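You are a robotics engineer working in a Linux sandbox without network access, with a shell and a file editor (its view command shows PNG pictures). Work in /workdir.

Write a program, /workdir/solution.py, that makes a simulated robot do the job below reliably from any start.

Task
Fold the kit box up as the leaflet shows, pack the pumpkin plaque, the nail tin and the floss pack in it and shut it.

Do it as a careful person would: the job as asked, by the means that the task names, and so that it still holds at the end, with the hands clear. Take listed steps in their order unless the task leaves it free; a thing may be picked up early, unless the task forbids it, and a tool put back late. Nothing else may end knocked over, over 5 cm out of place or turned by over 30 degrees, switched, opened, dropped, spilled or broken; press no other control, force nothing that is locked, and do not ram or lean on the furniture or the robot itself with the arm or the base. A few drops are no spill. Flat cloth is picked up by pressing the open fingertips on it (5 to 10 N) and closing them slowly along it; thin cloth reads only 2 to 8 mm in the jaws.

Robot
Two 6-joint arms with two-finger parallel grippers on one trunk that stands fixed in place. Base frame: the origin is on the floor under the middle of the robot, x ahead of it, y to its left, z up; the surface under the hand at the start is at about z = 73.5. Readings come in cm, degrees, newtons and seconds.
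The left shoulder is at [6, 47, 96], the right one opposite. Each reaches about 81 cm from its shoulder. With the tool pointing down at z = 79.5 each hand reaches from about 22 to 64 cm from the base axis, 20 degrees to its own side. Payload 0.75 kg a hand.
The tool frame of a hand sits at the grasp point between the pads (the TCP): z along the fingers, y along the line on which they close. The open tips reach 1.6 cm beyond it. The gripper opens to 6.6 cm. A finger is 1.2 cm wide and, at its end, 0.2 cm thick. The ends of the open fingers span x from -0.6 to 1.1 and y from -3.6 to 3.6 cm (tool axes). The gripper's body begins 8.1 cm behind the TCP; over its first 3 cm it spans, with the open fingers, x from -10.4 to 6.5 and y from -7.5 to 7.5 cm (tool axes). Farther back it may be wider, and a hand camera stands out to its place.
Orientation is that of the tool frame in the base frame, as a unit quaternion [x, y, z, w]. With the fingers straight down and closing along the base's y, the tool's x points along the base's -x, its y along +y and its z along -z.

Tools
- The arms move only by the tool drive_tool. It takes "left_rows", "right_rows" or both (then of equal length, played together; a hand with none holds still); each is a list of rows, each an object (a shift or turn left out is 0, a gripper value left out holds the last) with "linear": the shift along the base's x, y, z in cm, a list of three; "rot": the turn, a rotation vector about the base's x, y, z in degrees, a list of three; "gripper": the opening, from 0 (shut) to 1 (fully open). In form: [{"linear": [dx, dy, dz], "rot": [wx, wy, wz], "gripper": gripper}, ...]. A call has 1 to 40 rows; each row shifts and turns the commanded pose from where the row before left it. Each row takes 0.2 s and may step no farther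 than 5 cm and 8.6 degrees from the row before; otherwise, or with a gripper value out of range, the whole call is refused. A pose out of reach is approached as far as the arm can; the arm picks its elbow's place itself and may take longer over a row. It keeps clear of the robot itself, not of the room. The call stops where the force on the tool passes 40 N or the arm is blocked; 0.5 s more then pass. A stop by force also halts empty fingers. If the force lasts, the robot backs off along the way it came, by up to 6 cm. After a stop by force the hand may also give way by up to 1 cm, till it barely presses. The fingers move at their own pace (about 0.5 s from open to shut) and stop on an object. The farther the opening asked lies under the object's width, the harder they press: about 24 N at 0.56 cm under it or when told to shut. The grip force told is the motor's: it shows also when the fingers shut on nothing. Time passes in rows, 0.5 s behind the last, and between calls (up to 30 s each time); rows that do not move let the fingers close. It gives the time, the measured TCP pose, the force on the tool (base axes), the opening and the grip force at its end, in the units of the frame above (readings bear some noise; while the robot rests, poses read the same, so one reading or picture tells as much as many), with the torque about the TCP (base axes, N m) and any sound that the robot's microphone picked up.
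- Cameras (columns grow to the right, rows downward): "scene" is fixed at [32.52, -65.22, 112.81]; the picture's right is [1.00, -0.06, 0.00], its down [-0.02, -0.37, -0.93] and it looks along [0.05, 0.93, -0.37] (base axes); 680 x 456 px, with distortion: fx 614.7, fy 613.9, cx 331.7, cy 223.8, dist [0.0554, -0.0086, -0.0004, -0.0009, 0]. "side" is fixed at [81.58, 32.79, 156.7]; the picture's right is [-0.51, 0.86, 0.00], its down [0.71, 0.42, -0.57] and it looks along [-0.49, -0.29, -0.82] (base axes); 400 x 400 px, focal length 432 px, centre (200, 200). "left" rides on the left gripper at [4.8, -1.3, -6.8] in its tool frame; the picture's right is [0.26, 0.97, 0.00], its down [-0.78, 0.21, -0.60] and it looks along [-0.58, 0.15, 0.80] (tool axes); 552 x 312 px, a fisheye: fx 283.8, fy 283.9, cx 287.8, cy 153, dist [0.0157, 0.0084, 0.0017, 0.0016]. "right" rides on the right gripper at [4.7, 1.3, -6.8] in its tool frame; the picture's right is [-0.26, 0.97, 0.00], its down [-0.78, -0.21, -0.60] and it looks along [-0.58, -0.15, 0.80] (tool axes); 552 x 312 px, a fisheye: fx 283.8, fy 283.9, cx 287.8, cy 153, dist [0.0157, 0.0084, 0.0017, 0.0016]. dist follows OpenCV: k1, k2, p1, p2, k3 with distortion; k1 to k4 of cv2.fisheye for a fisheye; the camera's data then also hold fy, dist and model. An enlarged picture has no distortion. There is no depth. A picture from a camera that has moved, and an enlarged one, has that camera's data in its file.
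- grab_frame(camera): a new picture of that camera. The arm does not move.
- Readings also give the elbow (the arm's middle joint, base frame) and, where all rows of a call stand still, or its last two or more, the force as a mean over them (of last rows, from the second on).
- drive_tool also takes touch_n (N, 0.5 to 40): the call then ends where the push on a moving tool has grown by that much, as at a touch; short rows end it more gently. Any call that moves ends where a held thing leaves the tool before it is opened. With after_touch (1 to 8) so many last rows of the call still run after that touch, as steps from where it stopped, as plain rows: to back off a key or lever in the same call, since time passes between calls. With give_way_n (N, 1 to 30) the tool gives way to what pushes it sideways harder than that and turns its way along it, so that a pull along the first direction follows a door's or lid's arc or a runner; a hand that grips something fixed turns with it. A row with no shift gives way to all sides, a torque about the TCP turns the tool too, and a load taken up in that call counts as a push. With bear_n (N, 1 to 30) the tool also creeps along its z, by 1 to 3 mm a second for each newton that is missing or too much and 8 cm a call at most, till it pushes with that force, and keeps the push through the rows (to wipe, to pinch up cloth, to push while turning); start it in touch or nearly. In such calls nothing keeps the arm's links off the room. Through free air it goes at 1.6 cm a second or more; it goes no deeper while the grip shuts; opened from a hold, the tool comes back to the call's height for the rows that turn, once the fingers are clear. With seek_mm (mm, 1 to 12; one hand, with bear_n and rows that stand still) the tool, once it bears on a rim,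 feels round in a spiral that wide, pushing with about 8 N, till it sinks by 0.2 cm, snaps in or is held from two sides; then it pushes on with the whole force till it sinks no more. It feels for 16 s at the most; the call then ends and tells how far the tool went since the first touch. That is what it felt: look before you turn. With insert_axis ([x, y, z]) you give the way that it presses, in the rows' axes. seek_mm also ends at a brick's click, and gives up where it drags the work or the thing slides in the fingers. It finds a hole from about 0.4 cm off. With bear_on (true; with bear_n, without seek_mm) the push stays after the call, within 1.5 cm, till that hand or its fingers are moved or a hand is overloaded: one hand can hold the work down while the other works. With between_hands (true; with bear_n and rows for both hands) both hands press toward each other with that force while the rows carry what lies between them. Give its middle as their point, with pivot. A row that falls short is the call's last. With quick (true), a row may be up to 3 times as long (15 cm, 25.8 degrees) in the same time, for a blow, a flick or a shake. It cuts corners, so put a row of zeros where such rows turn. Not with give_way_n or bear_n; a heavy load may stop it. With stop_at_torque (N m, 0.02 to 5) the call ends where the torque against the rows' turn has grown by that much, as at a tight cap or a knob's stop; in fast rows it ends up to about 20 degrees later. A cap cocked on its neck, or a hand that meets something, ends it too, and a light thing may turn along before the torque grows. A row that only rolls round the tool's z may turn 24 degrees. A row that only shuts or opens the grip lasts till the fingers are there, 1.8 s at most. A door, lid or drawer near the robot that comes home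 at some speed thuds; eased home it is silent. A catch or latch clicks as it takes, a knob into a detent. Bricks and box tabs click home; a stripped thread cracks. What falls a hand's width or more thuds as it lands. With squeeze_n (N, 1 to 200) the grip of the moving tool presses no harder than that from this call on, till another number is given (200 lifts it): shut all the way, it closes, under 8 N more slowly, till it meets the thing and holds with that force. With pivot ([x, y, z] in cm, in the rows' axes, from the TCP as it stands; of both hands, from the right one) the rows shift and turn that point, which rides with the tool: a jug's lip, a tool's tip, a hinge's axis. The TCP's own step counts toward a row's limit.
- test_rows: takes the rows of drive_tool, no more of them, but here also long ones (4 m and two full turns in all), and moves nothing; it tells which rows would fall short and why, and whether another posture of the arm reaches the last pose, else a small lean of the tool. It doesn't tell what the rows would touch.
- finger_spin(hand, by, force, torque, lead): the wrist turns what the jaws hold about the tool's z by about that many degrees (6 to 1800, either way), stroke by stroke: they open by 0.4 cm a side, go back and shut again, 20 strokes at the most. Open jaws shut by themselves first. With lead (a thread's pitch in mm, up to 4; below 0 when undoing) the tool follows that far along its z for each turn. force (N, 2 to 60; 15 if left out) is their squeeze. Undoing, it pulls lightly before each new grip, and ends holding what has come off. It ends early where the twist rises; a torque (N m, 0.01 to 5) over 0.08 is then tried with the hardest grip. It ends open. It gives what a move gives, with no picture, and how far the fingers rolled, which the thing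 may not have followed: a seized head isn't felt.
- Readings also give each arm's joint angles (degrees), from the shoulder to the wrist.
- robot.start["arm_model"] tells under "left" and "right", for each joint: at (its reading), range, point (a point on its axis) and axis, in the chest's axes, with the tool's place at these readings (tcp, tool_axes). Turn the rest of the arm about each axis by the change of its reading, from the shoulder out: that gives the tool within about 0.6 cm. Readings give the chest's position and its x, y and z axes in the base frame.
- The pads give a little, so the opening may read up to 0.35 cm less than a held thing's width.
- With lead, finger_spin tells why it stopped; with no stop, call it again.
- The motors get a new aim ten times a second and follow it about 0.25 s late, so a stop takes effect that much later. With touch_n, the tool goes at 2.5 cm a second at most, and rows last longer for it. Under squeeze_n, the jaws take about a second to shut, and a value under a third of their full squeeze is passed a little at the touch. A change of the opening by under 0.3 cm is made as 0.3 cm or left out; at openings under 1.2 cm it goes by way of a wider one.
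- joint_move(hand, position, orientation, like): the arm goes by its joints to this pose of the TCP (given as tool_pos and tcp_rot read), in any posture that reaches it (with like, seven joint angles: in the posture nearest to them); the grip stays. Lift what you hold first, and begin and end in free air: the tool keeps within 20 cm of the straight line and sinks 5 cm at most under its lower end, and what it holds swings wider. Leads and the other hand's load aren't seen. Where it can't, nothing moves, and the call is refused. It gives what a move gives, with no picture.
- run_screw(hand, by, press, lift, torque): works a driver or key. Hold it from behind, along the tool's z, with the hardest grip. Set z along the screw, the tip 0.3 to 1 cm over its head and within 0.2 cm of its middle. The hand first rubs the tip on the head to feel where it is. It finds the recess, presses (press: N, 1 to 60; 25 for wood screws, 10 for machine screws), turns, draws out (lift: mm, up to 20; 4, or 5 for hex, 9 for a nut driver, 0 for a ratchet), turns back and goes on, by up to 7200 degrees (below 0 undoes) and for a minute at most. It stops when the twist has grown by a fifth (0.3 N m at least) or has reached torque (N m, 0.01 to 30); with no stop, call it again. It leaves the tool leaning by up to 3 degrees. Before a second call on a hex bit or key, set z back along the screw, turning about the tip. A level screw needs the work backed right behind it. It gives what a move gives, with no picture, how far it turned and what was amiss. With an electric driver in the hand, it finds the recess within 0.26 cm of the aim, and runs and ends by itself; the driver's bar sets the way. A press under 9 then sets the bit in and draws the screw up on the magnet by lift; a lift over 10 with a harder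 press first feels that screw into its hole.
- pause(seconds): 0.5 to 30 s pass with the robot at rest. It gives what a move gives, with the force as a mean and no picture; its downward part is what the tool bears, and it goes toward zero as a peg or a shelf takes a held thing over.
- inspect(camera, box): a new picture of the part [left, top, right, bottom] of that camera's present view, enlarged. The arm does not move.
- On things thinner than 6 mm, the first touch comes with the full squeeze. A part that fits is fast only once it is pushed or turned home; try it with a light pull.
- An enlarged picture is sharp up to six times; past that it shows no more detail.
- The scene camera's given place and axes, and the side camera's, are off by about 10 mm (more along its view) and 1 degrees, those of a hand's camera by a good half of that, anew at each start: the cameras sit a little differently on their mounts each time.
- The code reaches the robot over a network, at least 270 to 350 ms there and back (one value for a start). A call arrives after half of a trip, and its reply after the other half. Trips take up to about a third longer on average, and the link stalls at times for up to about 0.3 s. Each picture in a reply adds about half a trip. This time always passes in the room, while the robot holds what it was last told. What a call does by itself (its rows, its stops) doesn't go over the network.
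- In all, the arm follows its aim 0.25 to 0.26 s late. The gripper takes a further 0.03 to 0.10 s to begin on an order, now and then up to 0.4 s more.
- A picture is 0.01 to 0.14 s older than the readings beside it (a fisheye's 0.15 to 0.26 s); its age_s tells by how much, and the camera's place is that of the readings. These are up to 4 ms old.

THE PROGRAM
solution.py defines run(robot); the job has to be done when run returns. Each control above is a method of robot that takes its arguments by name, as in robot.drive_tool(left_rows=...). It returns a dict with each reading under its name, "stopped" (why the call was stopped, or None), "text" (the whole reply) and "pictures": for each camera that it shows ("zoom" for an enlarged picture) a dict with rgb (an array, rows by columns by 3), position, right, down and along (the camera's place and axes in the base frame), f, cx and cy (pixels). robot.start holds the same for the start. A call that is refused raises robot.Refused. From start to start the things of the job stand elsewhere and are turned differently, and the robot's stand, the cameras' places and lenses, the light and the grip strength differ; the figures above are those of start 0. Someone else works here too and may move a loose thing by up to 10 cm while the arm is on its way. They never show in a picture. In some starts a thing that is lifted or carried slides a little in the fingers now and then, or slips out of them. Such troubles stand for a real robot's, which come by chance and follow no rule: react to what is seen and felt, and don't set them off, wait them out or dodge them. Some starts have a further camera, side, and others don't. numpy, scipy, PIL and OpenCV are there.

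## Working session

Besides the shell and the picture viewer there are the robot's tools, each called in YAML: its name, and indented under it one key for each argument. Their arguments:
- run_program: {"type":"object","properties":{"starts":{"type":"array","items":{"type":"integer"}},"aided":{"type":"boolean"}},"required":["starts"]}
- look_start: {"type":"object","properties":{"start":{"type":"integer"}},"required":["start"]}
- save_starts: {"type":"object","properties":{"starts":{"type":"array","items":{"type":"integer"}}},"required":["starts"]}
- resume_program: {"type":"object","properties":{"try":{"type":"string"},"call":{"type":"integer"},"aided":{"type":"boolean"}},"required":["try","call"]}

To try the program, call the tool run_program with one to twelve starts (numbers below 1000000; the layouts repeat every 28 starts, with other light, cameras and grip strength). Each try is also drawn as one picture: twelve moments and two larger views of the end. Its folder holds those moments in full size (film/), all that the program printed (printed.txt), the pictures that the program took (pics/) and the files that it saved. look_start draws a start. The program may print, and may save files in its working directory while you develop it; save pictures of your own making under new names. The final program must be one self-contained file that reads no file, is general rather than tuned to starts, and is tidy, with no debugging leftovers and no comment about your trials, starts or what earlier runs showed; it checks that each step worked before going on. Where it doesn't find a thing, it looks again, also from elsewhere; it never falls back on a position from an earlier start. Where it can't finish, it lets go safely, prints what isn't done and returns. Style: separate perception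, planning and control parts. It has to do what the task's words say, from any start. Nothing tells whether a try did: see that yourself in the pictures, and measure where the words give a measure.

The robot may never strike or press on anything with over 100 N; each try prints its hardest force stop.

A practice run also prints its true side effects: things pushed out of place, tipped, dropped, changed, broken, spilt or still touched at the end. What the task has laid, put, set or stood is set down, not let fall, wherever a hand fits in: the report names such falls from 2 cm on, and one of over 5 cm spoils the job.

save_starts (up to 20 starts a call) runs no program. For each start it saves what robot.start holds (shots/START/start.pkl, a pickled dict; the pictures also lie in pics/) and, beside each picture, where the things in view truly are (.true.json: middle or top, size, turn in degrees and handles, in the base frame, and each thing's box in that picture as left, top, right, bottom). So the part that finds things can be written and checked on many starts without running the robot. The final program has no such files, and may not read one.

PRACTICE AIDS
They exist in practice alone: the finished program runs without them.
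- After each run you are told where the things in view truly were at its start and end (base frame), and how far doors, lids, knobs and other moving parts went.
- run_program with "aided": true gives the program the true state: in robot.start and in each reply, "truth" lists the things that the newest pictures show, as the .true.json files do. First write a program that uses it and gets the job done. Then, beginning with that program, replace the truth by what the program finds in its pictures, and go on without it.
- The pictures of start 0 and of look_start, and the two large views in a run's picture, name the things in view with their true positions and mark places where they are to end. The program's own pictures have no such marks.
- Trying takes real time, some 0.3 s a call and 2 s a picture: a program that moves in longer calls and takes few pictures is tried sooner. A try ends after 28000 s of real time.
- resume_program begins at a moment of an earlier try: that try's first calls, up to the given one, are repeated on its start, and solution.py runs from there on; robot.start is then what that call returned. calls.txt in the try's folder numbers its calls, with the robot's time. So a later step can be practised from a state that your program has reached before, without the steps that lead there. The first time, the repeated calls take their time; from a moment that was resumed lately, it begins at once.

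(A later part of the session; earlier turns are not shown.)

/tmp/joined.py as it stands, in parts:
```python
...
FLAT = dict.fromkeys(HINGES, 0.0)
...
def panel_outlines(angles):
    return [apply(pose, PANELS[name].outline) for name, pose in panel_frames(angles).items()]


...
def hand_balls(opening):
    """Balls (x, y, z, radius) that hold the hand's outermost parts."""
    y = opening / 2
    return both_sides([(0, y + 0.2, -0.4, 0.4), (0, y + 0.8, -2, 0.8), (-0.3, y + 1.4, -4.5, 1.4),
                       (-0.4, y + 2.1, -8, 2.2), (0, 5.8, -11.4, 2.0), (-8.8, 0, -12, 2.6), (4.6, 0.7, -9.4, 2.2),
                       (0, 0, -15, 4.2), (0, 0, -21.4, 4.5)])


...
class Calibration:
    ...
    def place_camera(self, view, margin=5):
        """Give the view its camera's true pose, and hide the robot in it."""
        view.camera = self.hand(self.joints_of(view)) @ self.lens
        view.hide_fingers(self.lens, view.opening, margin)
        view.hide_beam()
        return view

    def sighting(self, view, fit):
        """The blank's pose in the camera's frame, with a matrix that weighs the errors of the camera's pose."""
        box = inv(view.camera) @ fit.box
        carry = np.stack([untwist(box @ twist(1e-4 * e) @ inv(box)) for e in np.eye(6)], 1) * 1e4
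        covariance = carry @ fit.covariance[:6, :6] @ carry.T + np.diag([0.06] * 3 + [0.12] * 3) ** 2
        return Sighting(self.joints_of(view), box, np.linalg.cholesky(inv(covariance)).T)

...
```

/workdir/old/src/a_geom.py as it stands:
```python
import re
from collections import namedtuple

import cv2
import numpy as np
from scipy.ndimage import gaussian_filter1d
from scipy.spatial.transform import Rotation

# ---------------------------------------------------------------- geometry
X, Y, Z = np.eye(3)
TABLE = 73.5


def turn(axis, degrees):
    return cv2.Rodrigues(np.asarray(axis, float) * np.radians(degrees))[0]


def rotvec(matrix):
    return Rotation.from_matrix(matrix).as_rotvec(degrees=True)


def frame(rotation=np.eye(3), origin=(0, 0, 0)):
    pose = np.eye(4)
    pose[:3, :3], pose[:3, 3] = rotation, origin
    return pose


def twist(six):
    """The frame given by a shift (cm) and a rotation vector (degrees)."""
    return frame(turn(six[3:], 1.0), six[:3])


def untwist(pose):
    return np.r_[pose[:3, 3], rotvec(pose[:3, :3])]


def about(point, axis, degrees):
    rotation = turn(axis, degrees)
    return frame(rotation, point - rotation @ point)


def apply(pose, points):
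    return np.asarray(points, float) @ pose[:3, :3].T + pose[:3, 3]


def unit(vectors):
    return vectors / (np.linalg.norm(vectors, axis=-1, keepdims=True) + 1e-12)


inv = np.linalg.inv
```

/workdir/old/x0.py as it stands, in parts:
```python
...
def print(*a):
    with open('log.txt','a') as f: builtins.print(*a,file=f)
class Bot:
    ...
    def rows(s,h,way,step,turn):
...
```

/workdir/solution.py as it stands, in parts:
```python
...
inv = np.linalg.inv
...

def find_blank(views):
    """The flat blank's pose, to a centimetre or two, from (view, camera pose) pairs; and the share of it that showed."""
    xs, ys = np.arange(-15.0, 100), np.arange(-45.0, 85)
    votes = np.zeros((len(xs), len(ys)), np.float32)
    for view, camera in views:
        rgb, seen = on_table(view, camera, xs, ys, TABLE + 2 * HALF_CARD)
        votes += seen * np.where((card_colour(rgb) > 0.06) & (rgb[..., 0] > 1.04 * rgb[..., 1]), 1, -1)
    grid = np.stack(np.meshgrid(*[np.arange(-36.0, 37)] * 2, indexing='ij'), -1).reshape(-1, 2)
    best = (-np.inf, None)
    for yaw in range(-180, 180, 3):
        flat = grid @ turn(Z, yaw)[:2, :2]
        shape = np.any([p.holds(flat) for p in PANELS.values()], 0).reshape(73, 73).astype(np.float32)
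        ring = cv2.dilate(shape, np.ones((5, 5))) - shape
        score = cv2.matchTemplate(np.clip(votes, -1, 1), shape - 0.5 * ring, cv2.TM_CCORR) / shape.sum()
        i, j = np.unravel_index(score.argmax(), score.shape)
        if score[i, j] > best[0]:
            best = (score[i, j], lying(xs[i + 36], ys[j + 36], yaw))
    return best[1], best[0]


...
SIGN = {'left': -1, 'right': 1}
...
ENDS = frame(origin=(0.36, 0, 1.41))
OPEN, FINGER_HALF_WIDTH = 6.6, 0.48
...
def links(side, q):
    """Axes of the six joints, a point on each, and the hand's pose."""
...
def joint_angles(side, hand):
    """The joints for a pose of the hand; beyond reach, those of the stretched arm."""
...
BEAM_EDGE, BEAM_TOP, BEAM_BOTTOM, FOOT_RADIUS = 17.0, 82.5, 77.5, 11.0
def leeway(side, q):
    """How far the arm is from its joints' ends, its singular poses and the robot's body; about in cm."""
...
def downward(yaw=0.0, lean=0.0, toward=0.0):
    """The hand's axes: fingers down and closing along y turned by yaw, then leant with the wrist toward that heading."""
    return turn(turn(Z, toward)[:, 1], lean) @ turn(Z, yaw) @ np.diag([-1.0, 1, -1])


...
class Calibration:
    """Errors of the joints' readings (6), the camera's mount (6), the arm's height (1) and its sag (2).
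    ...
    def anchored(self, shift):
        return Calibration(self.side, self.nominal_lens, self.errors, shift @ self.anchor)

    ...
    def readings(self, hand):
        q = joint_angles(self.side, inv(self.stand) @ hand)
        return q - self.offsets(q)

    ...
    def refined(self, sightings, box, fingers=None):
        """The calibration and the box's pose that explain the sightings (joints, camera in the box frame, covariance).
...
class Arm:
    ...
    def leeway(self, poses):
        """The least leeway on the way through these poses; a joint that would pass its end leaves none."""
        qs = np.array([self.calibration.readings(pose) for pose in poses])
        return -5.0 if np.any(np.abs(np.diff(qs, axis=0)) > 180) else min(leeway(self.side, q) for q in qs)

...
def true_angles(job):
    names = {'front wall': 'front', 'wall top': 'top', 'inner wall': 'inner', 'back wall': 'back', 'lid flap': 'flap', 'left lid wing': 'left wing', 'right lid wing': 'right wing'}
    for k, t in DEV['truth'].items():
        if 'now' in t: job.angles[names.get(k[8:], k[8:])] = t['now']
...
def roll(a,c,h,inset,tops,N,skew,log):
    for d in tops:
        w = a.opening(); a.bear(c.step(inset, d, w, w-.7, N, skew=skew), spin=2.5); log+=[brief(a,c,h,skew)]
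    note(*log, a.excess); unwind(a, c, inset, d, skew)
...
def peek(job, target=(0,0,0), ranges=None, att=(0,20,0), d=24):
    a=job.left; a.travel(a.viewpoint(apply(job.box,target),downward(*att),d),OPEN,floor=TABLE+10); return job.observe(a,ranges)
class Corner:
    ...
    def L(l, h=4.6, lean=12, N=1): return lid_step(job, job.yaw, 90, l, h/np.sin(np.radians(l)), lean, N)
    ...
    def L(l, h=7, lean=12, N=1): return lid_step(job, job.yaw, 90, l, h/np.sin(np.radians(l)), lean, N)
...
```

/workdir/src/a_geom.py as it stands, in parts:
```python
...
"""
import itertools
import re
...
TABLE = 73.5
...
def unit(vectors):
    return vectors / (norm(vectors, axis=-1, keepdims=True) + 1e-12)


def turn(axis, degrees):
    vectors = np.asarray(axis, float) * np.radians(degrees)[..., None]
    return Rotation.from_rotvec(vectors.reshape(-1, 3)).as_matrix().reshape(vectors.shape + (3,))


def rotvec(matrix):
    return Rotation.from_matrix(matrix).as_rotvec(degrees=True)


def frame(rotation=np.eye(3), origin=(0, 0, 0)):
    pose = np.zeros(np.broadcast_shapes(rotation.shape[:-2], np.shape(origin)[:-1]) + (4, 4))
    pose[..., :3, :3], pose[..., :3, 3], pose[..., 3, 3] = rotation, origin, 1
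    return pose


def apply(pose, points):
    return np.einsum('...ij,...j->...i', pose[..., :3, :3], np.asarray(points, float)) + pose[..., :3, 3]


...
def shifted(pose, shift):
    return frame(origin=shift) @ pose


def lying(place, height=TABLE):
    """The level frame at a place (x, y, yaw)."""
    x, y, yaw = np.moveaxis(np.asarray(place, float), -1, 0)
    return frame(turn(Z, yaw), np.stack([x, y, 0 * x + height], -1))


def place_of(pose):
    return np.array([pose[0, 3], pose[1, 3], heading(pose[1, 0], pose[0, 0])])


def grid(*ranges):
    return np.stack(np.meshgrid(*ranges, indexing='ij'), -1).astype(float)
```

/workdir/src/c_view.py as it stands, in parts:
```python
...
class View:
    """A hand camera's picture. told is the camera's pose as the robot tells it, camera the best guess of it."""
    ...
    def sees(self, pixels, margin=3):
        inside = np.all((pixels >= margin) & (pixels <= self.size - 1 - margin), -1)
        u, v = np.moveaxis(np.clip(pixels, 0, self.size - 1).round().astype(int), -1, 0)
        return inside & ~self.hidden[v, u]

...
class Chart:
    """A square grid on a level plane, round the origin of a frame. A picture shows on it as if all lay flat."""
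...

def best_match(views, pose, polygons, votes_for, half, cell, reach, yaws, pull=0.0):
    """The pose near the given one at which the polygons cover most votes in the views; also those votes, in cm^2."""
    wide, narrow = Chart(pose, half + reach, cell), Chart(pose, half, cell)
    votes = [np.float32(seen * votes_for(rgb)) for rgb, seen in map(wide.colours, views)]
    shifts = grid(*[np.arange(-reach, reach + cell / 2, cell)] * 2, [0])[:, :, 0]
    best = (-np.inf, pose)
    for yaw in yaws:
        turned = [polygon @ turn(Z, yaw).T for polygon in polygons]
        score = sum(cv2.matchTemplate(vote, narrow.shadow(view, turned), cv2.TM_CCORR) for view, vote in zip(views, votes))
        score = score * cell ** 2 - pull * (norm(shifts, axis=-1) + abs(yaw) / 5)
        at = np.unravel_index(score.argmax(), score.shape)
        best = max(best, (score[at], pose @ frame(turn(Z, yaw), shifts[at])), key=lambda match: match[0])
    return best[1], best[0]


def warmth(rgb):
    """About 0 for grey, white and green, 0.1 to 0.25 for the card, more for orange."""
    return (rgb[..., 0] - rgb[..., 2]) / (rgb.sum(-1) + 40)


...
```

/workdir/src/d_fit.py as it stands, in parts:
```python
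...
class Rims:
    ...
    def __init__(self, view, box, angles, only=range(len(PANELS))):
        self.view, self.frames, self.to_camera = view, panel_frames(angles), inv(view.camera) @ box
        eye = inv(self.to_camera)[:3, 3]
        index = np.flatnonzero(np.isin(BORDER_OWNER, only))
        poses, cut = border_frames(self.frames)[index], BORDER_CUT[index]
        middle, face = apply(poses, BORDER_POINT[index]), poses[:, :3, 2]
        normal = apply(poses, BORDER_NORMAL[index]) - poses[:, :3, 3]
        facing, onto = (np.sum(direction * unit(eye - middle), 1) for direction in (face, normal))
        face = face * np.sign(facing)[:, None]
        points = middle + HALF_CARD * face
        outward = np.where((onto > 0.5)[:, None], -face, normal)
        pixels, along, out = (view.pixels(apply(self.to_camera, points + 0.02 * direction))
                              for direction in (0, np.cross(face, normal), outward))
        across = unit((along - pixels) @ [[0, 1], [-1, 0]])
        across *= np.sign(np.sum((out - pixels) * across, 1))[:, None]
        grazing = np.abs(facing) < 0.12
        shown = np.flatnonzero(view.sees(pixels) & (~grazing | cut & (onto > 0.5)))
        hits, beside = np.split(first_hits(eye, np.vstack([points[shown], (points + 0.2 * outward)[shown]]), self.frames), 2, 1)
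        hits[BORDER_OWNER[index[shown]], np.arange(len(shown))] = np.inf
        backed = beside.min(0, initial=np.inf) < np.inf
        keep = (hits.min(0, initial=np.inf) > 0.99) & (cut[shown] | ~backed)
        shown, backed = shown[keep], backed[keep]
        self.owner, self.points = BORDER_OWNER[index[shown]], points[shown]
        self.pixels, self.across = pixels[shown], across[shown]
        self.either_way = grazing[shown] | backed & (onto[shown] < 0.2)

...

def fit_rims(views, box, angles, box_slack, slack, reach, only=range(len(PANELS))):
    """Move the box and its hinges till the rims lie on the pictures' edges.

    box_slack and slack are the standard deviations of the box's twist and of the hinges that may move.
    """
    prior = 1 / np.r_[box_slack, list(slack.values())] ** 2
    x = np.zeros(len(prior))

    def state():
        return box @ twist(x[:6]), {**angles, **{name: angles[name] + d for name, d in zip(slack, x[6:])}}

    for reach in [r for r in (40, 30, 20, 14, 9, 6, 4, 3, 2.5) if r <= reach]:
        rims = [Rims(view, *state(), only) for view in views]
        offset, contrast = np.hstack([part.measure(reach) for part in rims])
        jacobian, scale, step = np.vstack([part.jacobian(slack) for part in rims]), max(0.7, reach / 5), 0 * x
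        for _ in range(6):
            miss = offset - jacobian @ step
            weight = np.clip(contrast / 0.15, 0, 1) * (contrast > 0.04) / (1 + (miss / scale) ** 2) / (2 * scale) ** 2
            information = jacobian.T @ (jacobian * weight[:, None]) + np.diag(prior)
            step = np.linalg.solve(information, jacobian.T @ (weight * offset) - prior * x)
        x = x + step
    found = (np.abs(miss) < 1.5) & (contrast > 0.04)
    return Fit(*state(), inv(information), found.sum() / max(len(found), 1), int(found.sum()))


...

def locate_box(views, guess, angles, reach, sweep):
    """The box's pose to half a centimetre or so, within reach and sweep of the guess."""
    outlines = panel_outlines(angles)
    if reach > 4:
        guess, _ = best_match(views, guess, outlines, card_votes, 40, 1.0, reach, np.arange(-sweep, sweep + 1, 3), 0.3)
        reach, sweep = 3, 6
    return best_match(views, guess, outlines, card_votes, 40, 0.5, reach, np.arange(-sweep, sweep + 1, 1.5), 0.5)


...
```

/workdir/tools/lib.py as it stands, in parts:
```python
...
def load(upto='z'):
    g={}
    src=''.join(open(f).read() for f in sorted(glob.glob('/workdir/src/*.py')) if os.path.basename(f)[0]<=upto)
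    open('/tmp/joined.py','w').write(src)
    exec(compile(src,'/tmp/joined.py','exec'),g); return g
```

View /workdir/pics/m.png

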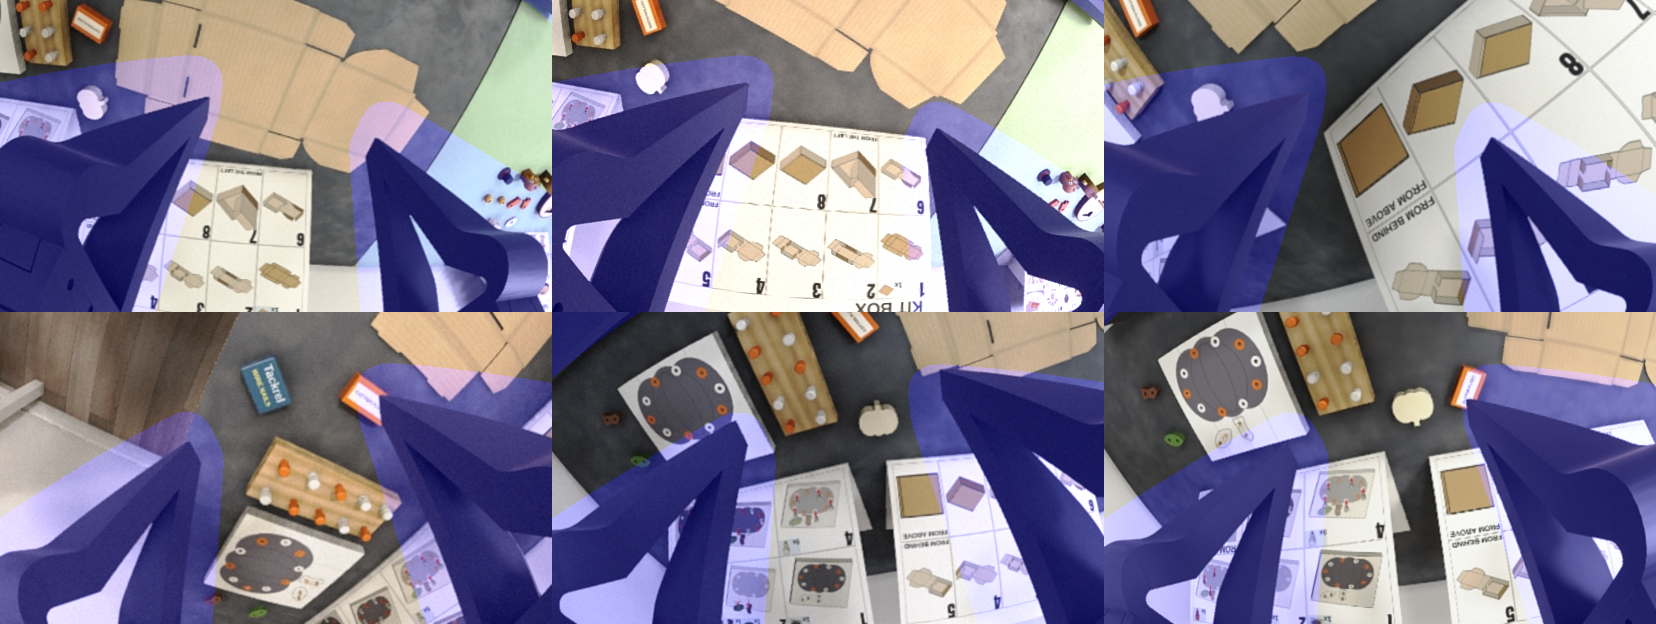

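```bash
cd /workdir
python3 - <<'EOF'
p='/workdir/src/c_view.py'; s=open(p).read()
a=s.index("def best_match("); b=s.index("def warmth(")
s=s[:a]+'''def best_match(views, pose, polygons, votes_for, half, cell, reach, yaws, pull=0.0, ring=0.0):
    """The pose near the given one at which the polygons cover most votes in the views; also those votes, in cm^2.

    Votes in a ring round the polygons count against a pose, and pull draws the match toward the given pose.
    """
    wide, narrow = Chart(pose, half + reach, cell), Chart(pose, half, cell)
    votes = [np.float32(seen * votes_for(rgb)) for rgb, seen in map(wide.colours, views)]
    shifts = grid(*[np.arange(-reach, reach + cell / 2, cell)] * 2, [0])[:, :, 0]
    disc = cv2.getStructuringElement(cv2.MORPH_ELLIPSE, (2 * round(ring / cell) + 1,) * 2)
    best = (-np.inf, pose)
    for yaw in yaws:
        shadows = [narrow.shadow(view, [polygon @ turn(Z, yaw).T for polygon in polygons]) for view in views]
        score = sum(cv2.matchTemplate(vote, 2 * shadow - cv2.dilate(shadow, disc), cv2.TM_CCORR)
                    for vote, shadow in zip(votes, shadows))
        score = score * cell ** 2 - pull * (norm(shifts, axis=-1) + abs(yaw) / 5)
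        at = np.unravel_index(score.argmax(), score.shape)
        best = max(best, (score[at], pose @ frame(turn(Z, yaw), shifts[at])), key=lambda match: match[0])
    return best[1], best[0]


'''+s[b:]
open(p,'w').write(s)
p='/workdir/src/d_fit.py'; s=open(p).read()
s=s.replace("        self.either_way = grazing[shown] | backed & (onto[shown] < 0.2)","        self.backed, self.either_way = backed, grazing[shown] | backed & (onto[shown] < 0.2)")
s=s.replace('''def locate_box(''','''def find_blank(views):
    """The flat blank's rough pose, anywhere in front of the robot."""
    return best_match(views, lying((38, 14, 0), BOX_LEVEL), panel_outlines(FLAT), card_votes, 36, 1.0, 24,
                      range(-180, 180, 5), ring=2)[0]


def locate_box(''')
open(p,'w').write(s)
EOF
cat > src/d_room.py <<'EOF'


# ---------------------------------------------------------------- what else stands on the table
TALLEST = 27.0


def mat_colour(views):
    shown = np.vstack([view.rgb[~view.hidden] for view in views])
    return np.median(shown[(shown.max(1) < 140) & (np.ptp(shown, axis=1) < 0.35 * shown.max(1))], 0)


def is_mat(shade):
    """For colours given as multiples of the dark mat's: whether they are those of the dark or the green mat."""
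    level = shade.mean(-1)
    dark = (level < 1.8) & (np.ptp(shade, axis=-1) < 0.25 * level)
    green = (level > 1.5) & (shade[..., 1] > 1.06 * shade[..., 0]) & (shade[..., 1] > 1.06 * shade[..., 2])
    return dark | green


class Room:
    """Heights of the obstacles over the table, and distances from them. What has not been seen counts as tall."""
    CELL, CORNER, SHAPE = 0.5, np.array([0, -50, TABLE]), (160, 240, 64)

    def __init__(self, heights=TALLEST):
        self.heights = np.broadcast_to(heights, self.SHAPE[:2])
        x, _, z = np.ix_(*self.ticks())
        solid = np.where(x > BEAM_EDGE + 1.5, z - TABLE < self.heights[..., None],
                         (x <= BEAM_EDGE) & (z >= BEAM_BOTTOM) & (z <= BEAM_TOP))
        self.field = self.CELL * (ndimage.distance_transform_edt(~solid) - ndimage.distance_transform_edt(solid))

    @classmethod
    def ticks(cls):
        return [start + cls.CELL * np.arange(count) for start, count in zip(cls.CORNER, cls.SHAPE)]

    @classmethod
    def heights_from(cls, view, mat, known):
        """How high things may be, as the view shows the mat behind them; known are polygons that count as mat."""
        bare = cv2.morphologyEx(np.uint8(is_mat(cv2.blur(view.rgb, (3, 3)) / mat)), cv2.MORPH_OPEN, np.ones((7, 7)))
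        for polygon in known:
            corners = view.pixels(apply(inv(view.camera), np.linspace(polygon, np.roll(polygon, -1, 0), 6, axis=1)))
            corners = [corners.reshape(-1, 2).round().astype(np.int32)]
            cv2.polylines(cv2.fillPoly(bare, corners, 1), corners, True, 1, 9)
        bare = cv2.morphologyEx(bare, cv2.MORPH_CLOSE, np.ones((7, 7)))
        labels, _ = ndimage.label(bare & ~view.hidden)
        bare = (labels > 0) & (np.bincount(labels.ravel()) > 3000)[labels]
        xs, ys, zs = cls.ticks()
        pixels = view.pixels(apply(inv(view.camera), grid(xs, ys, zs[::2])))
        u, v = np.moveaxis(np.clip(pixels, 0, view.size - 1).round().astype(int), -1, 0)
        return np.where(view.sees(pixels) & bare[v, u], zs[::2] - TABLE, TALLEST).min(-1).clip(0, TALLEST)

    def distance(self, points):
        cells = np.clip((points - self.CORNER) / self.CELL, 0, np.array(self.SHAPE) - 1).round().astype(int)
        return self.field[tuple(np.moveaxis(cells, -1, 0))]
EOF
cat > src/h_ctrl.py <<'EOF'


# ================================================================ control
class Trouble(Exception):
    """A step did not go as planned."""


class Link:
    """The robot, with its newest readings and the number of clicks heard."""

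    def __init__(self, robot):
        self.robot, self.readings, self.clicks = robot, robot.start, 0

    def call(self, tool, **arguments):
        try:
            self.readings = getattr(self.robot, tool)(**arguments)
        except self.robot.Refused as refusal:
            raise Trouble(f'{tool} was refused: {refusal}') from None
        self.clicks += self.readings['text'].count('click')
        return self.readings

    def drive(self, ways, carrying=False, **options):
        """Drive each arm through its way, a row for each step; gives the number of rows that were done."""
        reply = self.call('drive_tool', **{arm.side + '_rows': list(map(arm.row, way)) for arm, way in ways.items()},
                          **options)
        stop = reply['stopped'] or next((reply[key] for key in reply if 'out of reach' in key), None)
        if not stop:
            return max(map(len, ways.values()))
        for arm in ways:
            arm.restart(arm.told_pose())
        let_go = re.search(r'row (\d+).*held thing', str(stop))
        if let_go and not carrying:
            return max(int(let_go[1]) - 1, 1)
        raise Trouble(f'a move fell short: {stop}')


class Arm:
    """Drives one hand to true poses, making up for calibration, sag, friction and the joints' softness.

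    Steps are given in the frame 'base'.
    """
    STIFFNESS = np.array([0.75, 5, 4, 1, 2, 0.5])
    FRICTION = np.array([0.02, 0.75, 0.38, 0.1, 0.2, 0.1])

    def __init__(self, link, side):
        self.link, self.side, self.base, self.squeeze = link, side, np.eye(4), 200
        self.view = View(link.robot.start['pictures'][side])
        self.calibration = Calibration(side, inv(self.told_pose()) @ self.view.told)
        self.restart(self.told_pose())

    def reading(self, name):
        return np.array(self.link.readings[f'{self.side}_{name}'], float)

    def told_pose(self):
        return frame(Rotation.from_quat(self.reading('tcp_rot')).as_matrix(), self.reading('tool_pos')) @ ENDS

    def pose(self):
        return self.calibration.hand(joint_angles(self.side, self.told_pose()))

    def aim(self):
        return self.calibration.hand(self.q)

    def opening(self):
        return float(self.reading('grip_width'))

    def force(self):
        """The force that the world exerts on the hand."""
        return self.reading('mean force' if f'{self.side}_mean force' in self.link.readings else 'ft_force')

    def torque_about(self, point):
        """The world's torque on the hand (N m, in the axes of base) about a point given in the hand's frame."""
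        lever = self.told_pose()[:3, :3] @ (-ENDS[:3, 3] - point) / 100
        return (self.reading('ft_torque') + np.cross(lever, self.reading('ft_force'))) @ self.base[:3, :3]

    def look(self, margin=5):
        picture = self.link.robot.grab_frame(camera=self.side)['pictures'][self.side]
        self.view = self.calibration.place_camera(View(picture, self.opening()), margin)
        return self.view

    def restart(self, sent):
        """Go on from where the hand is, with this as the pose that the motors were last given."""
        self.sent, self.q = sent, joint_angles(self.side, self.told_pose())
        self.drag, self.strain, self.push, self.excess = np.zeros(6), np.zeros(6), np.zeros(3), 0.0

    def command(self, q):
        friction = self.FRICTION * self.drag * np.interp(norm(self.push), (0, 10), (1, 0.45))
        return links(self.side, q - sag(q, 1.22, 0.42) - (0, 0, 0, 0, 0.08, 0) + friction + self.strain)[2]

    def resync(self):
        """In free air: give the motors an absolute pose, so that their aim is known exactly."""
        self.restart(self.sent)
        tcp = self.command(self.q) @ inv(ENDS)
        self.link.call('joint_move', hand=self.side, position=tcp[:3, 3].tolist(),
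                       orientation=Rotation.from_matrix(tcp[:3, :3]).as_quat().tolist(),
                       like=self.reading('joint angles').tolist())
        self.sent = tcp @ ENDS

    def trim(self):
        """In free air: take what is left of the tracking error into the next rows."""
        self.sent, self.excess = self.command(joint_angles(self.side, self.told_pose())), 0.0

    def row(self, step):
        q, push = self.calibration.readings(self.base @ step.pose), self.base[:3, :3] @ step.push
        axes, points, hand = links(self.side, q)
        strain = np.sum(axes * np.cross(apply(hand, step.at) - points, push), 1) / 100 / self.STIFFNESS
        self.drag = np.clip(self.drag + (q - self.q + 0.3 * (strain - self.strain)) / 0.06, -1, 1)
        self.q, self.strain, self.push = q, strain, push
        before, after = self.sent @ inv(ENDS), self.command(q) @ inv(ENDS)
        shift, swing = (after - before)[:3, 3], rotvec(after[:3, :3] @ before[:3, :3].T)
        share = 1 / max(norm(shift) / 4.9, norm(swing) / 8.5, 1)
        self.sent = frame(turn(swing, share) @ before[:3, :3], before[:3, 3] + share * shift) @ ENDS
        row = {'linear': (share * shift).tolist(), 'rot': (share * swing).tolist()}
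        return row if step.opening is None else {**row, 'gripper': float(np.clip(step.opening / OPEN, 0, 1))}

    def move(self, *steps, speed=2.5, spin=6.0, rest=0, squeeze=None, carrying=False):
        """Go straight through the steps (speed in cm and spin in degrees a row), then rest for so many rows."""
        way, start, push = [], inv(self.base) @ self.aim(), self.push @ self.base[:3, :3]
        for step in steps:
            swing = rotvec(step.pose[:3, :3] @ start[:3, :3].T)
            first, last = apply(start, step.at), apply(step.pose, step.at)
            joints = np.ptp(self.calibration.readings(self.base @ np.array([start, step.pose])), axis=0).max()
            count = int(np.ceil(max(norm(last - first) / speed, norm(swing) / spin, min(joints, 90) / (1.5 * spin),
                                    norm(step.push - push) / 8, 0.5) - 0.01))
            for part in np.arange(1, count + 1) / count:
                axes = turn(swing, part) @ start[:3, :3]
                pose = frame(axes, first + part * (last - first) - axes @ step.at)
                way.append(step._replace(pose=pose, push=push + part * (step.push - push)))
            start, push = step.pose, step.push
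        way += way[-1:] * rest
        options = {} if squeeze in (None, self.squeeze) else {'squeeze_n': squeeze}
        self.squeeze = squeeze or self.squeeze
        while way:
            way = way[self.link.drive({self: way[:40]}, carrying, **options):]

    def bear(self, *steps, **options):
        """Move while pressing down; what the force then reads beyond the push is eased in later steps."""
        self.move(*[step._replace(push=step.push + self.excess * Z) for step in steps], **options)
        self.excess = np.clip(self.excess + 0.6 * (self.force() + steps[-1].push)[2], -7, 7)

    def follow(self, route, opening, **options):
        """Go along a route in free air; the fingers take the opening once the hand has risen."""
        self.base = np.eye(4)
        self.move(Step(route[0]), *[Step(pose, opening) for pose in route[1:]], speed=3.2, spin=7, rest=1, **options)
EOF
cat > src/f_strokes.py <<'EOF'


# ================================================================ planning
# A way point: the hand's pose, the opening asked, and the force that the hand's point 'at' shall exert.
Step = namedtuple('Step', 'pose opening push at', defaults=(None, np.zeros(3), np.zeros(3)))
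EOF
cat > src/g_plan.py <<'EOF'


# ---------------------------------------------------------------- routes, viewpoints and places for the box
class Planner:
    """Plans for the arms as they stand, among the room's obstacles and the items on the table."""

    def __init__(self, arms):
        self.arms, self.room, self.items = arms, Room(), {}

    def distance(self, points, besides=None):
        return self.room.distance(points)

    def margin(self, side, poses, opening=OPEN, least_bend=20, besides=None):
        """The least room that an arm has to spare on the way through these poses (the last axis of poses)."""
        q, balls = self.arms[side].calibration.readings(poses), hand_balls(opening)
        clearance = self.distance(apply(poses[..., None, :, :], balls[:, :3]), besides) - balls[:, 3]
        wraps = np.any(np.abs(np.diff(q, axis=-2)) > 180, (-1, -2))
        return np.minimum(leeway(side, q, least_bend), clearance.min(-1)).min(-1) - 20 * wraps

    def route(self, side, goal, floor):
        """Poses by which the hand rises over the floor's height, swings over by its joints and comes down."""
        calibration, balls, routes = self.arms[side].calibration, hand_balls(OPEN), []

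        def joints_over(poses, height):
            lowest = (apply(poses[:, None], balls[:, :3])[..., 2] - balls[:, 3]).min(1)
            q = calibration.readings(shifted(poses, np.maximum(height - lowest, 0)[:, None] * Z))
            short = np.maximum(25 - q[:, 2:3], 0)
            return q + short * (0, -0.5, 1, 0, -0.5, 0)

        for height in np.linspace(floor, max(floor, TABLE + TALLEST + 2), 4):
            ends = joints_over(np.array([self.arms[side].aim(), goal]), height)
            way = calibration.hand(joints_over(calibration.hand(np.linspace(*ends, 11)), height))
            routes.append((min(self.margin(side, way[1:-1], least_bend=0), 0.5), -height, [*way, goal]))
        return max(routes, key=lambda route: route[:2])[2]

    def viewpoint(self, side, target, axes, distance):
        """The hand's poses with these axes from which its camera sees the target so far away, clear of the fingers."""
        ahead = apply(self.arms[side].calibration.lens, distance * unit(np.array([0, -0.15, 1])))
        return frame(axes, target - axes @ ahead)

    def nearest_clear(self, side, pose):
        """This pose, drawn toward the free air in front of the shoulder as far as is needed."""
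        free = np.array([31, -30 * SIGN[side], TABLE + TALLEST + 3])
        poses = shifted(pose, np.linspace(0, 1, 30)[:, None] * (free - pose[:3, 3]))
        return poses[np.minimum(self.margin(side, poses[:, None], least_bend=10), 1).argmax()]
EOF
cat > src/j_look.py <<'EOF'


# ================================================================ the job
class Lookout:
    """Moves the hands' cameras about, and keeps what is known of the box, the items and the room."""
    STATIONS = {'left': [(30, 12, 0, 22), (30, 34, 0, 22), (42, 22, 0, 5), (40, 4, 0, 5)],
                'right': [(28, -14, 0, 25), (42, -14, 0, 10)]}
    ATTITUDES = {'left': [(0, 20, 0), (60, 20, 80), (0, 35, 90), (0, 15, -90), (-90, 30, 0), (-90, 30, 180),
                          (-170, 20, 170)],
                 'right': [(0, 25, -90), (50, 5, -120), (90, 25, -120), (140, 15, 180), (90, 10, 0), (-30, 35, -120)]}

    def __init__(self, arms, planner):
        self.arms, self.planner = arms, planner
        self.box, self.angles, self.mats = lying((35, 15, 0), BOX_LEVEL), dict(FLAT), {}

    def travel(self, side, pose, opening=OPEN, **options):
        top = np.vstack(panel_outlines(self.angles))[:, 2].max()
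        self.arms[side].follow(self.planner.route(side, pose, TABLE + max(top, 5) + 2.5), opening, **options)

    def park(self, side):
        self.travel(side, frame(downward(), (27, -42 * SIGN[side], TABLE + TALLEST + 2)))

    def survey(self, side):
        """Pictures of the table from above all that stands on it."""
        views = []
        for x, y, yaw, lean in self.STATIONS[side]:
            self.travel(side, frame(downward(yaw, lean), (x, y, TABLE + TALLEST + 2)))
            views.append(self.arms[side].look(30))
        self.mats[side] = mat_colour(views)
        return views

    def calibrate(self, side, target):
        """Find the errors of an arm and its camera from pictures of the flat blank; gives these, and its pose."""
        arm, box, sightings, views = self.arms[side], self.box, [], []
        for attitude in self.ATTITUDES[side]:
            pose = self.planner.viewpoint(side, apply(box, target), downward(*attitude), 25 if views else 31)
            self.travel(side, self.planner.nearest_clear(side, pose))
            views.append(arm.look(30))
            guess, _ = locate_box(views[-1:], box, FLAT, 4, 9)
            fit = fit_rims(views[-1:], guess, FLAT, [1.5] * 3 + [4] * 3, {}, 30 if len(sightings) < 3 else 20)
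            if fit.share > 0.7 and fit.count > 70:
                sightings.append(arm.calibration.sighting(views[-1], fit))
                arm.calibration, box, _ = arm.calibration.refined(sightings, box)
        if len(sightings) < 4:
            raise Trouble(f'the {side} camera saw too little of the blank')
        fingers = copy.copy(views[0])
        fingers.rgb = np.percentile([view.rgb for view in views], 85, axis=0).astype(np.float32)
        arm.calibration, box, _ = arm.calibration.refined(sightings, box, fingers)
        return views, box

    def map_room(self, views, witnesses):
        """Map the obstacles; space counts as free where so many views show it to be."""
        known = [apply(self.box, outline) for outline in panel_outlines(self.angles)]
        heights = [Room.heights_from(view, self.mats[side], known) for side in views for view in views[side]]
        self.planner.room = Room(np.sort(heights, 0)[witnesses - 1])

    def set_up(self):
        self.park('right')
        views = {'left': self.survey('left')}
        self.box, _ = locate_box(views['left'], find_blank(views['left']), FLAT, 2, 6)
        self.map_room(views, 1)
        more, self.box = self.calibrate('left', (0, 2, 0))
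        views['left'] = [self.arms['left'].calibration.place_camera(view, 8) for view in views['left'] + more]
        self.park('left')
        views['right'] = self.survey('right')
        self.map_room(views, 1)
        more, seen = self.calibrate('right', (0, -8, 0))
        right = self.arms['right']
        right.calibration = right.calibration.anchored(self.box @ inv(seen))
        views['right'] = [right.calibration.place_camera(view, 8) for view in views['right'] + more]
        self.map_room(views, 2)
        self.park('right')
        return views
EOF
sed -i 's/^import itertools/import copy\nimport itertools/' src/a_geom.py
cat > tools/dev.py <<'EOF'


# ======== development wrapper
import pickle, base64, builtins, traceback, zlib, time as _time
np.set_printoptions(precision=2, suppress=True, linewidth=200)
DEV = {'n': 0, 'truth': {}, 't0': _time.time()}
TRUE_NAMES = {'front wall': 'front', 'wall top': 'top', 'inner wall': 'inner', 'back wall': 'back', 'lid flap': 'flap', 'left lid wing': 'left wing', 'right lid wing': 'right wing'}
def true_angles(age=1): return {TRUE_NAMES.get(k[8:], k[8:]): t['now'] for k, t in DEV['truth'].items() if 'now' in t and t['n'] >= DEV['n'] - age}
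def true_place(name='kit box'):
    t = DEV['truth'].get(name); return np.r_[t['centre'][:2], t['yaw']] if t else np.full(3, np.nan)
def short(h): return ''.join(w[0] for w in h.split()) if ' ' in h else h[:2]
def fmt(x):
    if isinstance(x, (float, np.floating)): return f'{x:.1f}'
    if isinstance(x, np.ndarray): return '[' + ' '.join(f'{v:.1f}' for v in x.ravel()) + ']'
    return x
def note(*a):
    with open('log.txt', 'a') as f: builtins.print(DEV['n'], *map(fmt, a), file=f)
class Counted:
    def __init__(s, r): s.r = r; s.start = r.start; s.Refused = r.Refused
    def __getattr__(s, k):
        def f(**kw):
            r = getattr(s.r, k)(**kw); DEV['n'] += 1
            for t in r.get('truth', []): DEV['truth'][t['name']] = {**t, 'n': DEV['n']}
            for key in r:
                if 'sound' in key or 'heard' in key: note('SOUND', r[key])
            if r.get('stopped'): note('STOP', r['stopped'][:110])
            return r
        return f
def wrap(owner, name, after=None, before=None):
    get, put = (globals().__getitem__, globals().__setitem__) if owner is None else (lambda n: getattr(owner, n), lambda n, v: setattr(owner, n, v))
    f = get(name)
    def g(*a, **k):
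        if before: before(*a, **k)
        r = f(*a, **k)
        if after: after(r, *a, **k)
        return r
    put(name, g)
def freeze(x):
    if isinstance(x, View): return ('View!', {**x.__dict__, 'rgb': x.rgb.astype(np.uint8), 'hidden': np.packbits(x.hidden), 'fingers': np.packbits(x.fingers)})
    if isinstance(x, Room): return ('Room!', np.array(x.heights, np.float16))
    if isinstance(x, Calibration): return ('Cal!', (x.side, x.told_lens, x.errors, x.anchor))
    if isinstance(x, dict): return {k: freeze(v) for k, v in x.items()}
    if isinstance(x, list): return [freeze(v) for v in x]
    return x
def thaw(x):
    if isinstance(x, tuple) and len(x) == 2 and isinstance(x[0], str) and x[0].endswith('!'):
        if x[0] == 'Room!': return Room(x[1].astype(float))
        if x[0] == 'Cal!': return Calibration(*x[1])
        v = View.__new__(View); v.__dict__.update(x[1]); v.rgb = v.rgb.astype(np.float32); h, w = v.rgb.shape[:2]
        v.hidden, v.fingers = (np.unpackbits(m)[:h*w].reshape(h, w) > 0 for m in (v.hidden, v.fingers)); return v
    if isinstance(x, dict): return {k: thaw(v) for k, v in x.items()}
    if isinstance(x, list): return [thaw(v) for v in x]
    return x
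def record(file, **things):
    with open(file, 'ab') as f: pickle.dump(freeze(dict(n=DEV['n'], truth=dict(DEV['truth']), **things)), f)
EOF
cat > tools/e.py <<'EOF'
wrap(None, 'fit_rims', after=lambda r, *a: note('fit', round(r.share*100), r.count, place_of(r.box), r.box[2,3]-BOX_LEVEL))
wrap(Calibration, 'refined', after=lambda r, c, s, b, f=None: f and note('cal', r[0].errors, r[2], place_of(r[1])-true_place()))
wrap(None, 'find_blank', after=lambda r, *a: note('blank', place_of(r), true_place()))
def run(robot):
    link = Link(Counted(robot)); arms = {s: Arm(link, s) for s in SIGN}; planner = Planner(arms); look = Lookout(arms, planner)
    wrap(Planner, 'route', after=lambda r, p, side, *a: p.margin(side, np.array(r), least_bend=0) < 0 and note('route', p.margin(side, np.array(r)[:, None], least_bend=0)))
    try:
        for a in arms.values(): a.resync()
        views = look.set_up(); record('setup.pkl', views=views, box=look.box, mats=look.mats, room=planner.room, cals={s: a.calibration for s, a in arms.items()}); note('done', _time.time()-DEV['t0'])
    except Exception as e: note('FAIL', repr(e)[:300], [(f.name, f.lineno) for f in traceback.extract_tb(e.__traceback__)][1:])
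EOF
cat > tools/mk.py <<'EOF'
# mk.py [run call]: joins src + dev + tools/e.py into solution.py, optionally with the state saved at that call; mk.py final: src only
import sys,glob,base64,pickle,zlib
src=''.join(open(f).read() for f in sorted(glob.glob('/workdir/src/*.py')))
state=''
if len(sys.argv)>2:
    f=glob.glob(f'/workdir/runs/{sys.argv[1]}*/states.pkl')[0]; found=[]
    with open(f,'rb') as h:
        while h.peek(1): found.append(pickle.load(h))
    st=[s for s in found if s['n']<=int(sys.argv[2])][-1]; state=base64.b64encode(zlib.compress(pickle.dumps(st))).decode(); print(f.split('/')[-2],'call',st['n'])
s=src if sys.argv[1:]==['final'] else src+open('/workdir/tools/dev.py').read()+f'\nSTATE = {state!r}\n'+open('/workdir/tools/e.py').read()
compile(s,'solution.py','exec'); open('/workdir/solution.py','w').write(s)
EOF
python3 tools/mk.py
```

```text
(no output)
```

run_program:
  starts: [13]
  aided: true

```text
start 13: the program ran to its end; ended at 123 s after 43 calls; force stops 0; side effects: none; picture: runs/082_start13/film.png
truly, at the start (base frame, cm): kit box middle [32.6, 22.6, 73.6], turned 54.0 degrees; pumpkin plaque middle [59.3, 14.0, 74.3], turned 17.0 degrees; kit box inside top [32.5, 22.7, 73.8], turned 54.0 degrees; nail tin middle [31.5, -1.8, 74.3], turned 175.0 degrees; floss pack middle [48.1, 2.2, 74.3], turned 32.0 degrees; leaflet middle [45.9, 47.5, 86.8], turned -29.0 degrees; kit box right side middle [38.8, 30.9, 73.6], turned to -0.0 degrees (shut 90.0, open 0.0); kit box right front ear middle [47.0, 24.8, 73.6], turned to -0.0 degrees (shut 90.0, open 0.0); kit box right back ear middle [30.5, 36.9, 73.6], turned to 0.0 degrees (shut 90.0, open 0.0); kit box front wall middle [40.9, 16.4, 73.6],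 turned to -0.0 degrees (shut 90.0, open 0.0); kit box wall top middle [43.3, 14.6, 73.6], turned to -0.0 degrees (shut 90.0, open 0.0); kit box inner wall middle [45.7, 12.9, 73.6], turned to -0.0 degrees (shut 90.0, open 0.0); string pin middle [46.2, -8.3, 75.9], turned -45.0 degrees; kit box back wall middle [24.3, 28.7, 73.6], turned to -0.0 degrees (shut 90.0, open 0.0); kit box left front ear middle [34.8, 8.2, 73.6], turned to -0.0 degrees (shut 90.0, open 0.0); string pin middle [49.1, -5.5, 75.9], turned -45.0 degrees
truly, at the end (base frame, cm): kit box middle [32.6, 22.6, 73.6], turned 54.0 degrees; pumpkin plaque middle [59.3, 14.0, 74.3], turned 17.0 degrees; kit box inside top [32.5, 22.7, 73.8], turned 54.0 degrees; nail tin middle [31.5, -1.8, 74.3], turned 175.0 degrees; floss pack middle [48.1, 2.2, 74.3], turned 32.0 degrees; leaflet middle [45.9, 47.5, 86.8], turned -29.0 degrees; kit box right back ear middle [30.5, 36.9, 73.6], turned to 0.0 degrees (shut 90.0, open 0.0); kit box right lid wing middle [21.6, 42.1, 73.6], turned to 0.0 degrees (shut 90.0, open 0.0); kit box lid middle [16.4, 34.5, 73.6], turned to 0.0 degrees (shut 90.0, open 0.0); kit box back wall middle [24.3, 28.7, 73.6], turned to -0.0 degrees (shut 90.0, open 0.0); kit box right side middle [38.8, 30.9, 73.6], turned to -0.0 degrees (shut 90.0, open 0.0); kit box lid flap middle [8.9, 40.0, 73.6], turned to 0.0 degrees (shut 90.0, open 0.0); kit box left lid wing middle [10.7, 27.3, 73.6], turned to 0.0 degrees (shut 90.0, open 0.0); kit box left back ear middle [18.3, 20.3, 73.6], turned to 0.0 degrees (shut 90.0, open 0.0); kit box right front ear middle [47.0, 24.8, 73.6], turned to -0.0 degrees (shut 90.0, open 0.0); kit box left side middle [26.5, 14.2, 73.6], turned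 to -0.0 degrees (shut 90.0, open 0.0)
truly, parts that move: kit box right side turns from 90 (shut) to 0 (open) degrees: -0 at the start, -0 to -0 on the way, -0 at the end; kit box right front ear turns from 90 (shut) to 0 (open) degrees: -0 at the start, -0 to -0 on the way, -0 at the end; kit box right back ear turns from 90 (shut) to 0 (open) degrees: 0 at the start, 0 to 0 on the way, 0 at the end; kit box front wall turns from 90 (shut) to 0 (open) degrees: -0 at the start, -0 to -0 on the way, -0 at the end; kit box wall top turns from 90 (shut) to 0 (open) degrees: -0 at the start, -0 to -0 on the way, -0 at the end; kit box inner wall turns from 90 (shut) to 0 (open) degrees: -0 at the start, -0 to -0 on the way, -0 at the end; kit box back wall turns from 90 (shut) to 0 (open) degrees: -0 at the start, -0 to -0 on the way, -0 at the end; kit box left front ear turns from 90 (shut) to 0 (open) degrees: -0 at the start, -0 to -0 on the way, -0 at the end
```

```bash
cd /workdir; tools/lg
```

```text
== 082_start13
9 route [0.5 0.5 0.5 0.5 0.5 0.5 0.5 0.5 0.5 0.5 -0.3 -3.7]
11 blank [34.0 21.0 55.0] [32.6 22.6 54.0]
11 route [-0.2 1.5 2.7 2.2 1.9 1.6 1.6 2.4 3.8 5.2 6.2 6.2]
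13 fit 96 191 [33.4 21.5 52.1] -0.3
15 fit 100 144 [31.9 23.1 52.0] 0.1
17 fit 99 160 [31.2 22.7 52.5] -0.1
19 fit 99 191 [31.9 22.7 54.5] -0.0
21 fit 99 161 [32.0 22.6 54.2] -0.0
23 fit 99 200 [31.9 22.7 53.9] -0.1
25 fit 100 190 [31.9 22.7 54.2] -0.0
25 cal [-0.0 0.7 -0.5 -0.0 2.3 2.2 -0.1 -0.4 -0.3 -0.3 -0.2 -0.3 0.1 -0.1 0.2] [1.5 1.8 1.2 1.3 1.3 1.1 1.9] [-0.7 0.0 -0.1]
32 fit 100 189 [32.6 23.4 52.7] 0.2
34 fit 100 256 [32.6 22.8 53.5] -0.1
36 fit 99 211 [33.3 22.9 52.4] 0.1
38 fit 99 289 [33.2 22.5 53.2] -0.2
40 fit 100 280 [33.3 22.4 53.3] -0.0
42 fit 99 155 [33.2 22.4 53.0] -0.1
42 cal [-0.0 0.4 -0.5 -1.3 0.4 0.6 -0.3 0.3 -0.6 -0.1 0.3 -0.6 -0.2 0.1 0.0] [2.7 1.5 1.3 1.7 2.3 3.6] [0.4 -0.3 -0.6]
43 done 91.8
```

```bash
cd /workdir; cat > tools/off.py <<'EOF'
# offline helper: from off import *
import sys,glob,pickle,time,json
sys.path.insert(0,'/workdir/tools')
_src=''.join(open(f).read() for f in sorted(glob.glob('/workdir/src/*.py')))+open('/workdir/tools/dev.py').read()
open('/tmp/joined.py','w').write(_src); exec(compile(_src,'/tmp/joined.py','exec'))
def records(run,file):
    for f in sorted(glob.glob(f'/workdir/runs/{run}*/{file}')):
        with open(f,'rb') as h:
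            while h.peek(1):
                r=pickle.load(h); r['run']=f.split('/')[-2]; yield r
def sheet(ims,cols,name='m'):
    ims=[np.clip(i,0,255).astype(np.uint8) for i in ims]
    while len(ims)%cols: ims.append(ims[0]*0)
    cv2.imwrite(f'/workdir/pics/{name}.png',np.vstack([np.hstack(ims[i:i+cols]) for i in range(0,len(ims),cols)])[...,::-1])
def room_image(room,tag=''):
    h=np.array(room.heights); im=cv2.applyColorMap(np.uint8(np.sqrt(h/27)*255),cv2.COLORMAP_JET)[...,::-1].copy(); im[h==0]=40
    im=cv2.resize(np.ascontiguousarray(im.transpose(1,0,2)[::-1]),None,fx=2,fy=2,interpolation=cv2.INTER_NEAREST); cv2.putText(im,tag,(2,14),0,.5,(255,255,255)); return im
def draw(im,P,col=(255,255,255),closed=1): cv2.polylines(im,[np.int32(np.c_[P[:,0]*4,(70-P[:,1])*4])],closed,col)
EOF
cat > /tmp/t2.py <<'EOF'
from off import *
r=thaw(next(records('082','setup.pkl'))); L=[]
for side in r['views']:
    for v in r['views'][side][:6]:
        im=v.rgb.copy(); m=is_mat(cv2.blur(v.rgb,(3,3))/r['mats'][side]); im[m&~v.hidden,1]+=70; im[v.hidden,2]+=60; L.append(cv2.resize(im,None,fx=.6,fy=.6))
sheet(L,4); print(r['mats'])
im=room_image(r['room']); [draw(im,apply(r['box'],o)) for o in panel_outlines(FLAT)]
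a=cv2.imread('/workdir/pics/m.png'); im=cv2.resize(im,(round(320*a.shape[0]/480),a.shape[0])); cv2.imwrite('/workdir/pics/m.png',np.hstack([a,im[...,::-1]]))
EOF
PYTHONPATH=tools python3 /tmp/t2.py
```

```text
Traceback (most recent call last):
  File "/tmp/t2.py", line 1, in <module>
    from off import *
  File "/workdir/tools/off.py", line 5, in <module>
    open('/tmp/joined.py','w').write(_src); exec(compile(_src,'/tmp/joined.py','exec'))
                                            ~~~~^^^^^^^^^^^^^^^^^^^^^^^^^^^^^^^^^^^^^^^
  File "/tmp/joined.py", line 11, in <module>
    import cv2
ModuleNotFoundError: No module named 'cv2'
```

View /workdir/pics/m.png

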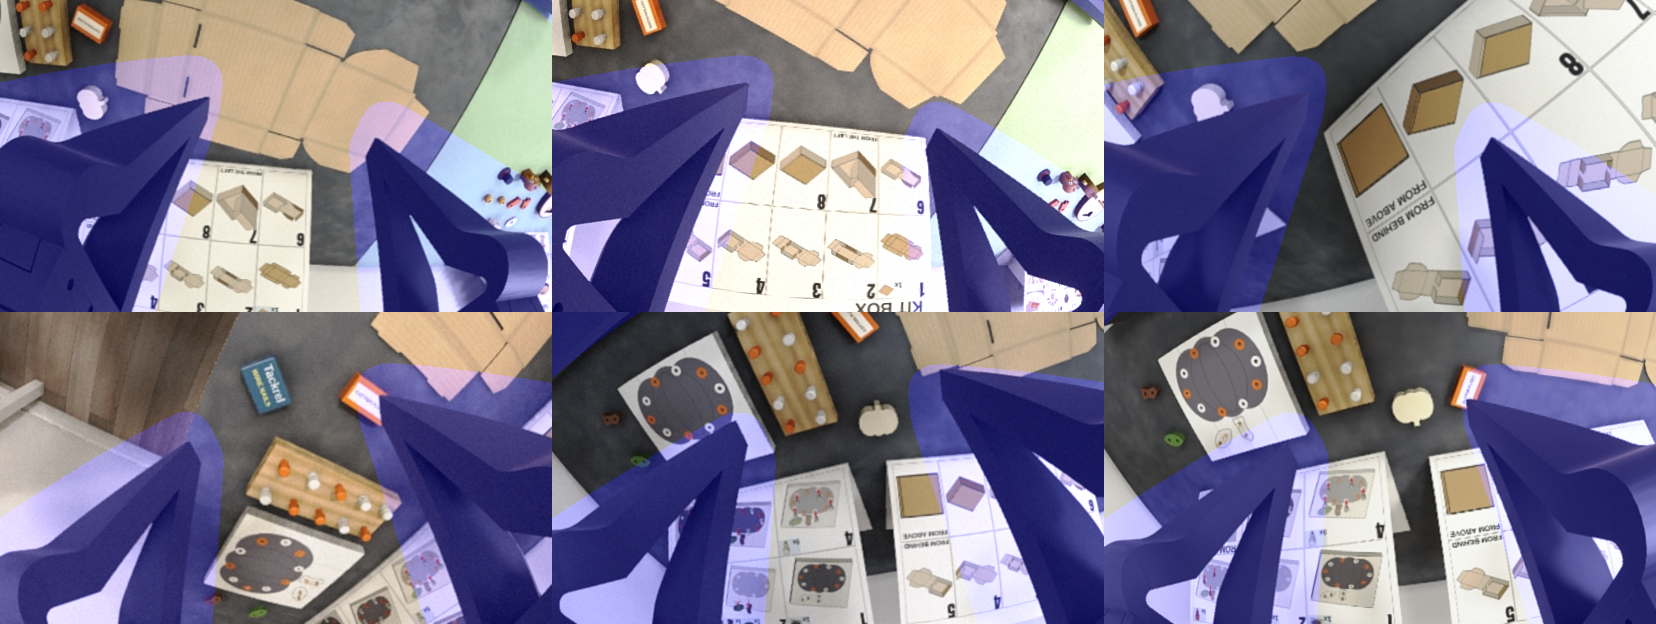

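```bash
cd /workdir; cat > tools/py <<'EOF'
#!/bin/bash
# runs a script (file or stdin) with tools/off.py loaded; removes the old montage first
rm -f /workdir/pics/m.png; cd /workdir; PYTHONPATH=/workdir/tools:$PYTHONPATH exec python3 -c "from off import *; exec(compile(open(sys.argv[1]).read() if len(sys.argv)>1 else sys.stdin.read(),'script','exec'))" "$@"
EOF
chmod +x tools/py; tools/py /tmp/t2.py
```

```text
{'left': array([63., 65., 67.], dtype=float32), 'right': array([72., 72., 71.], dtype=float32)}
```

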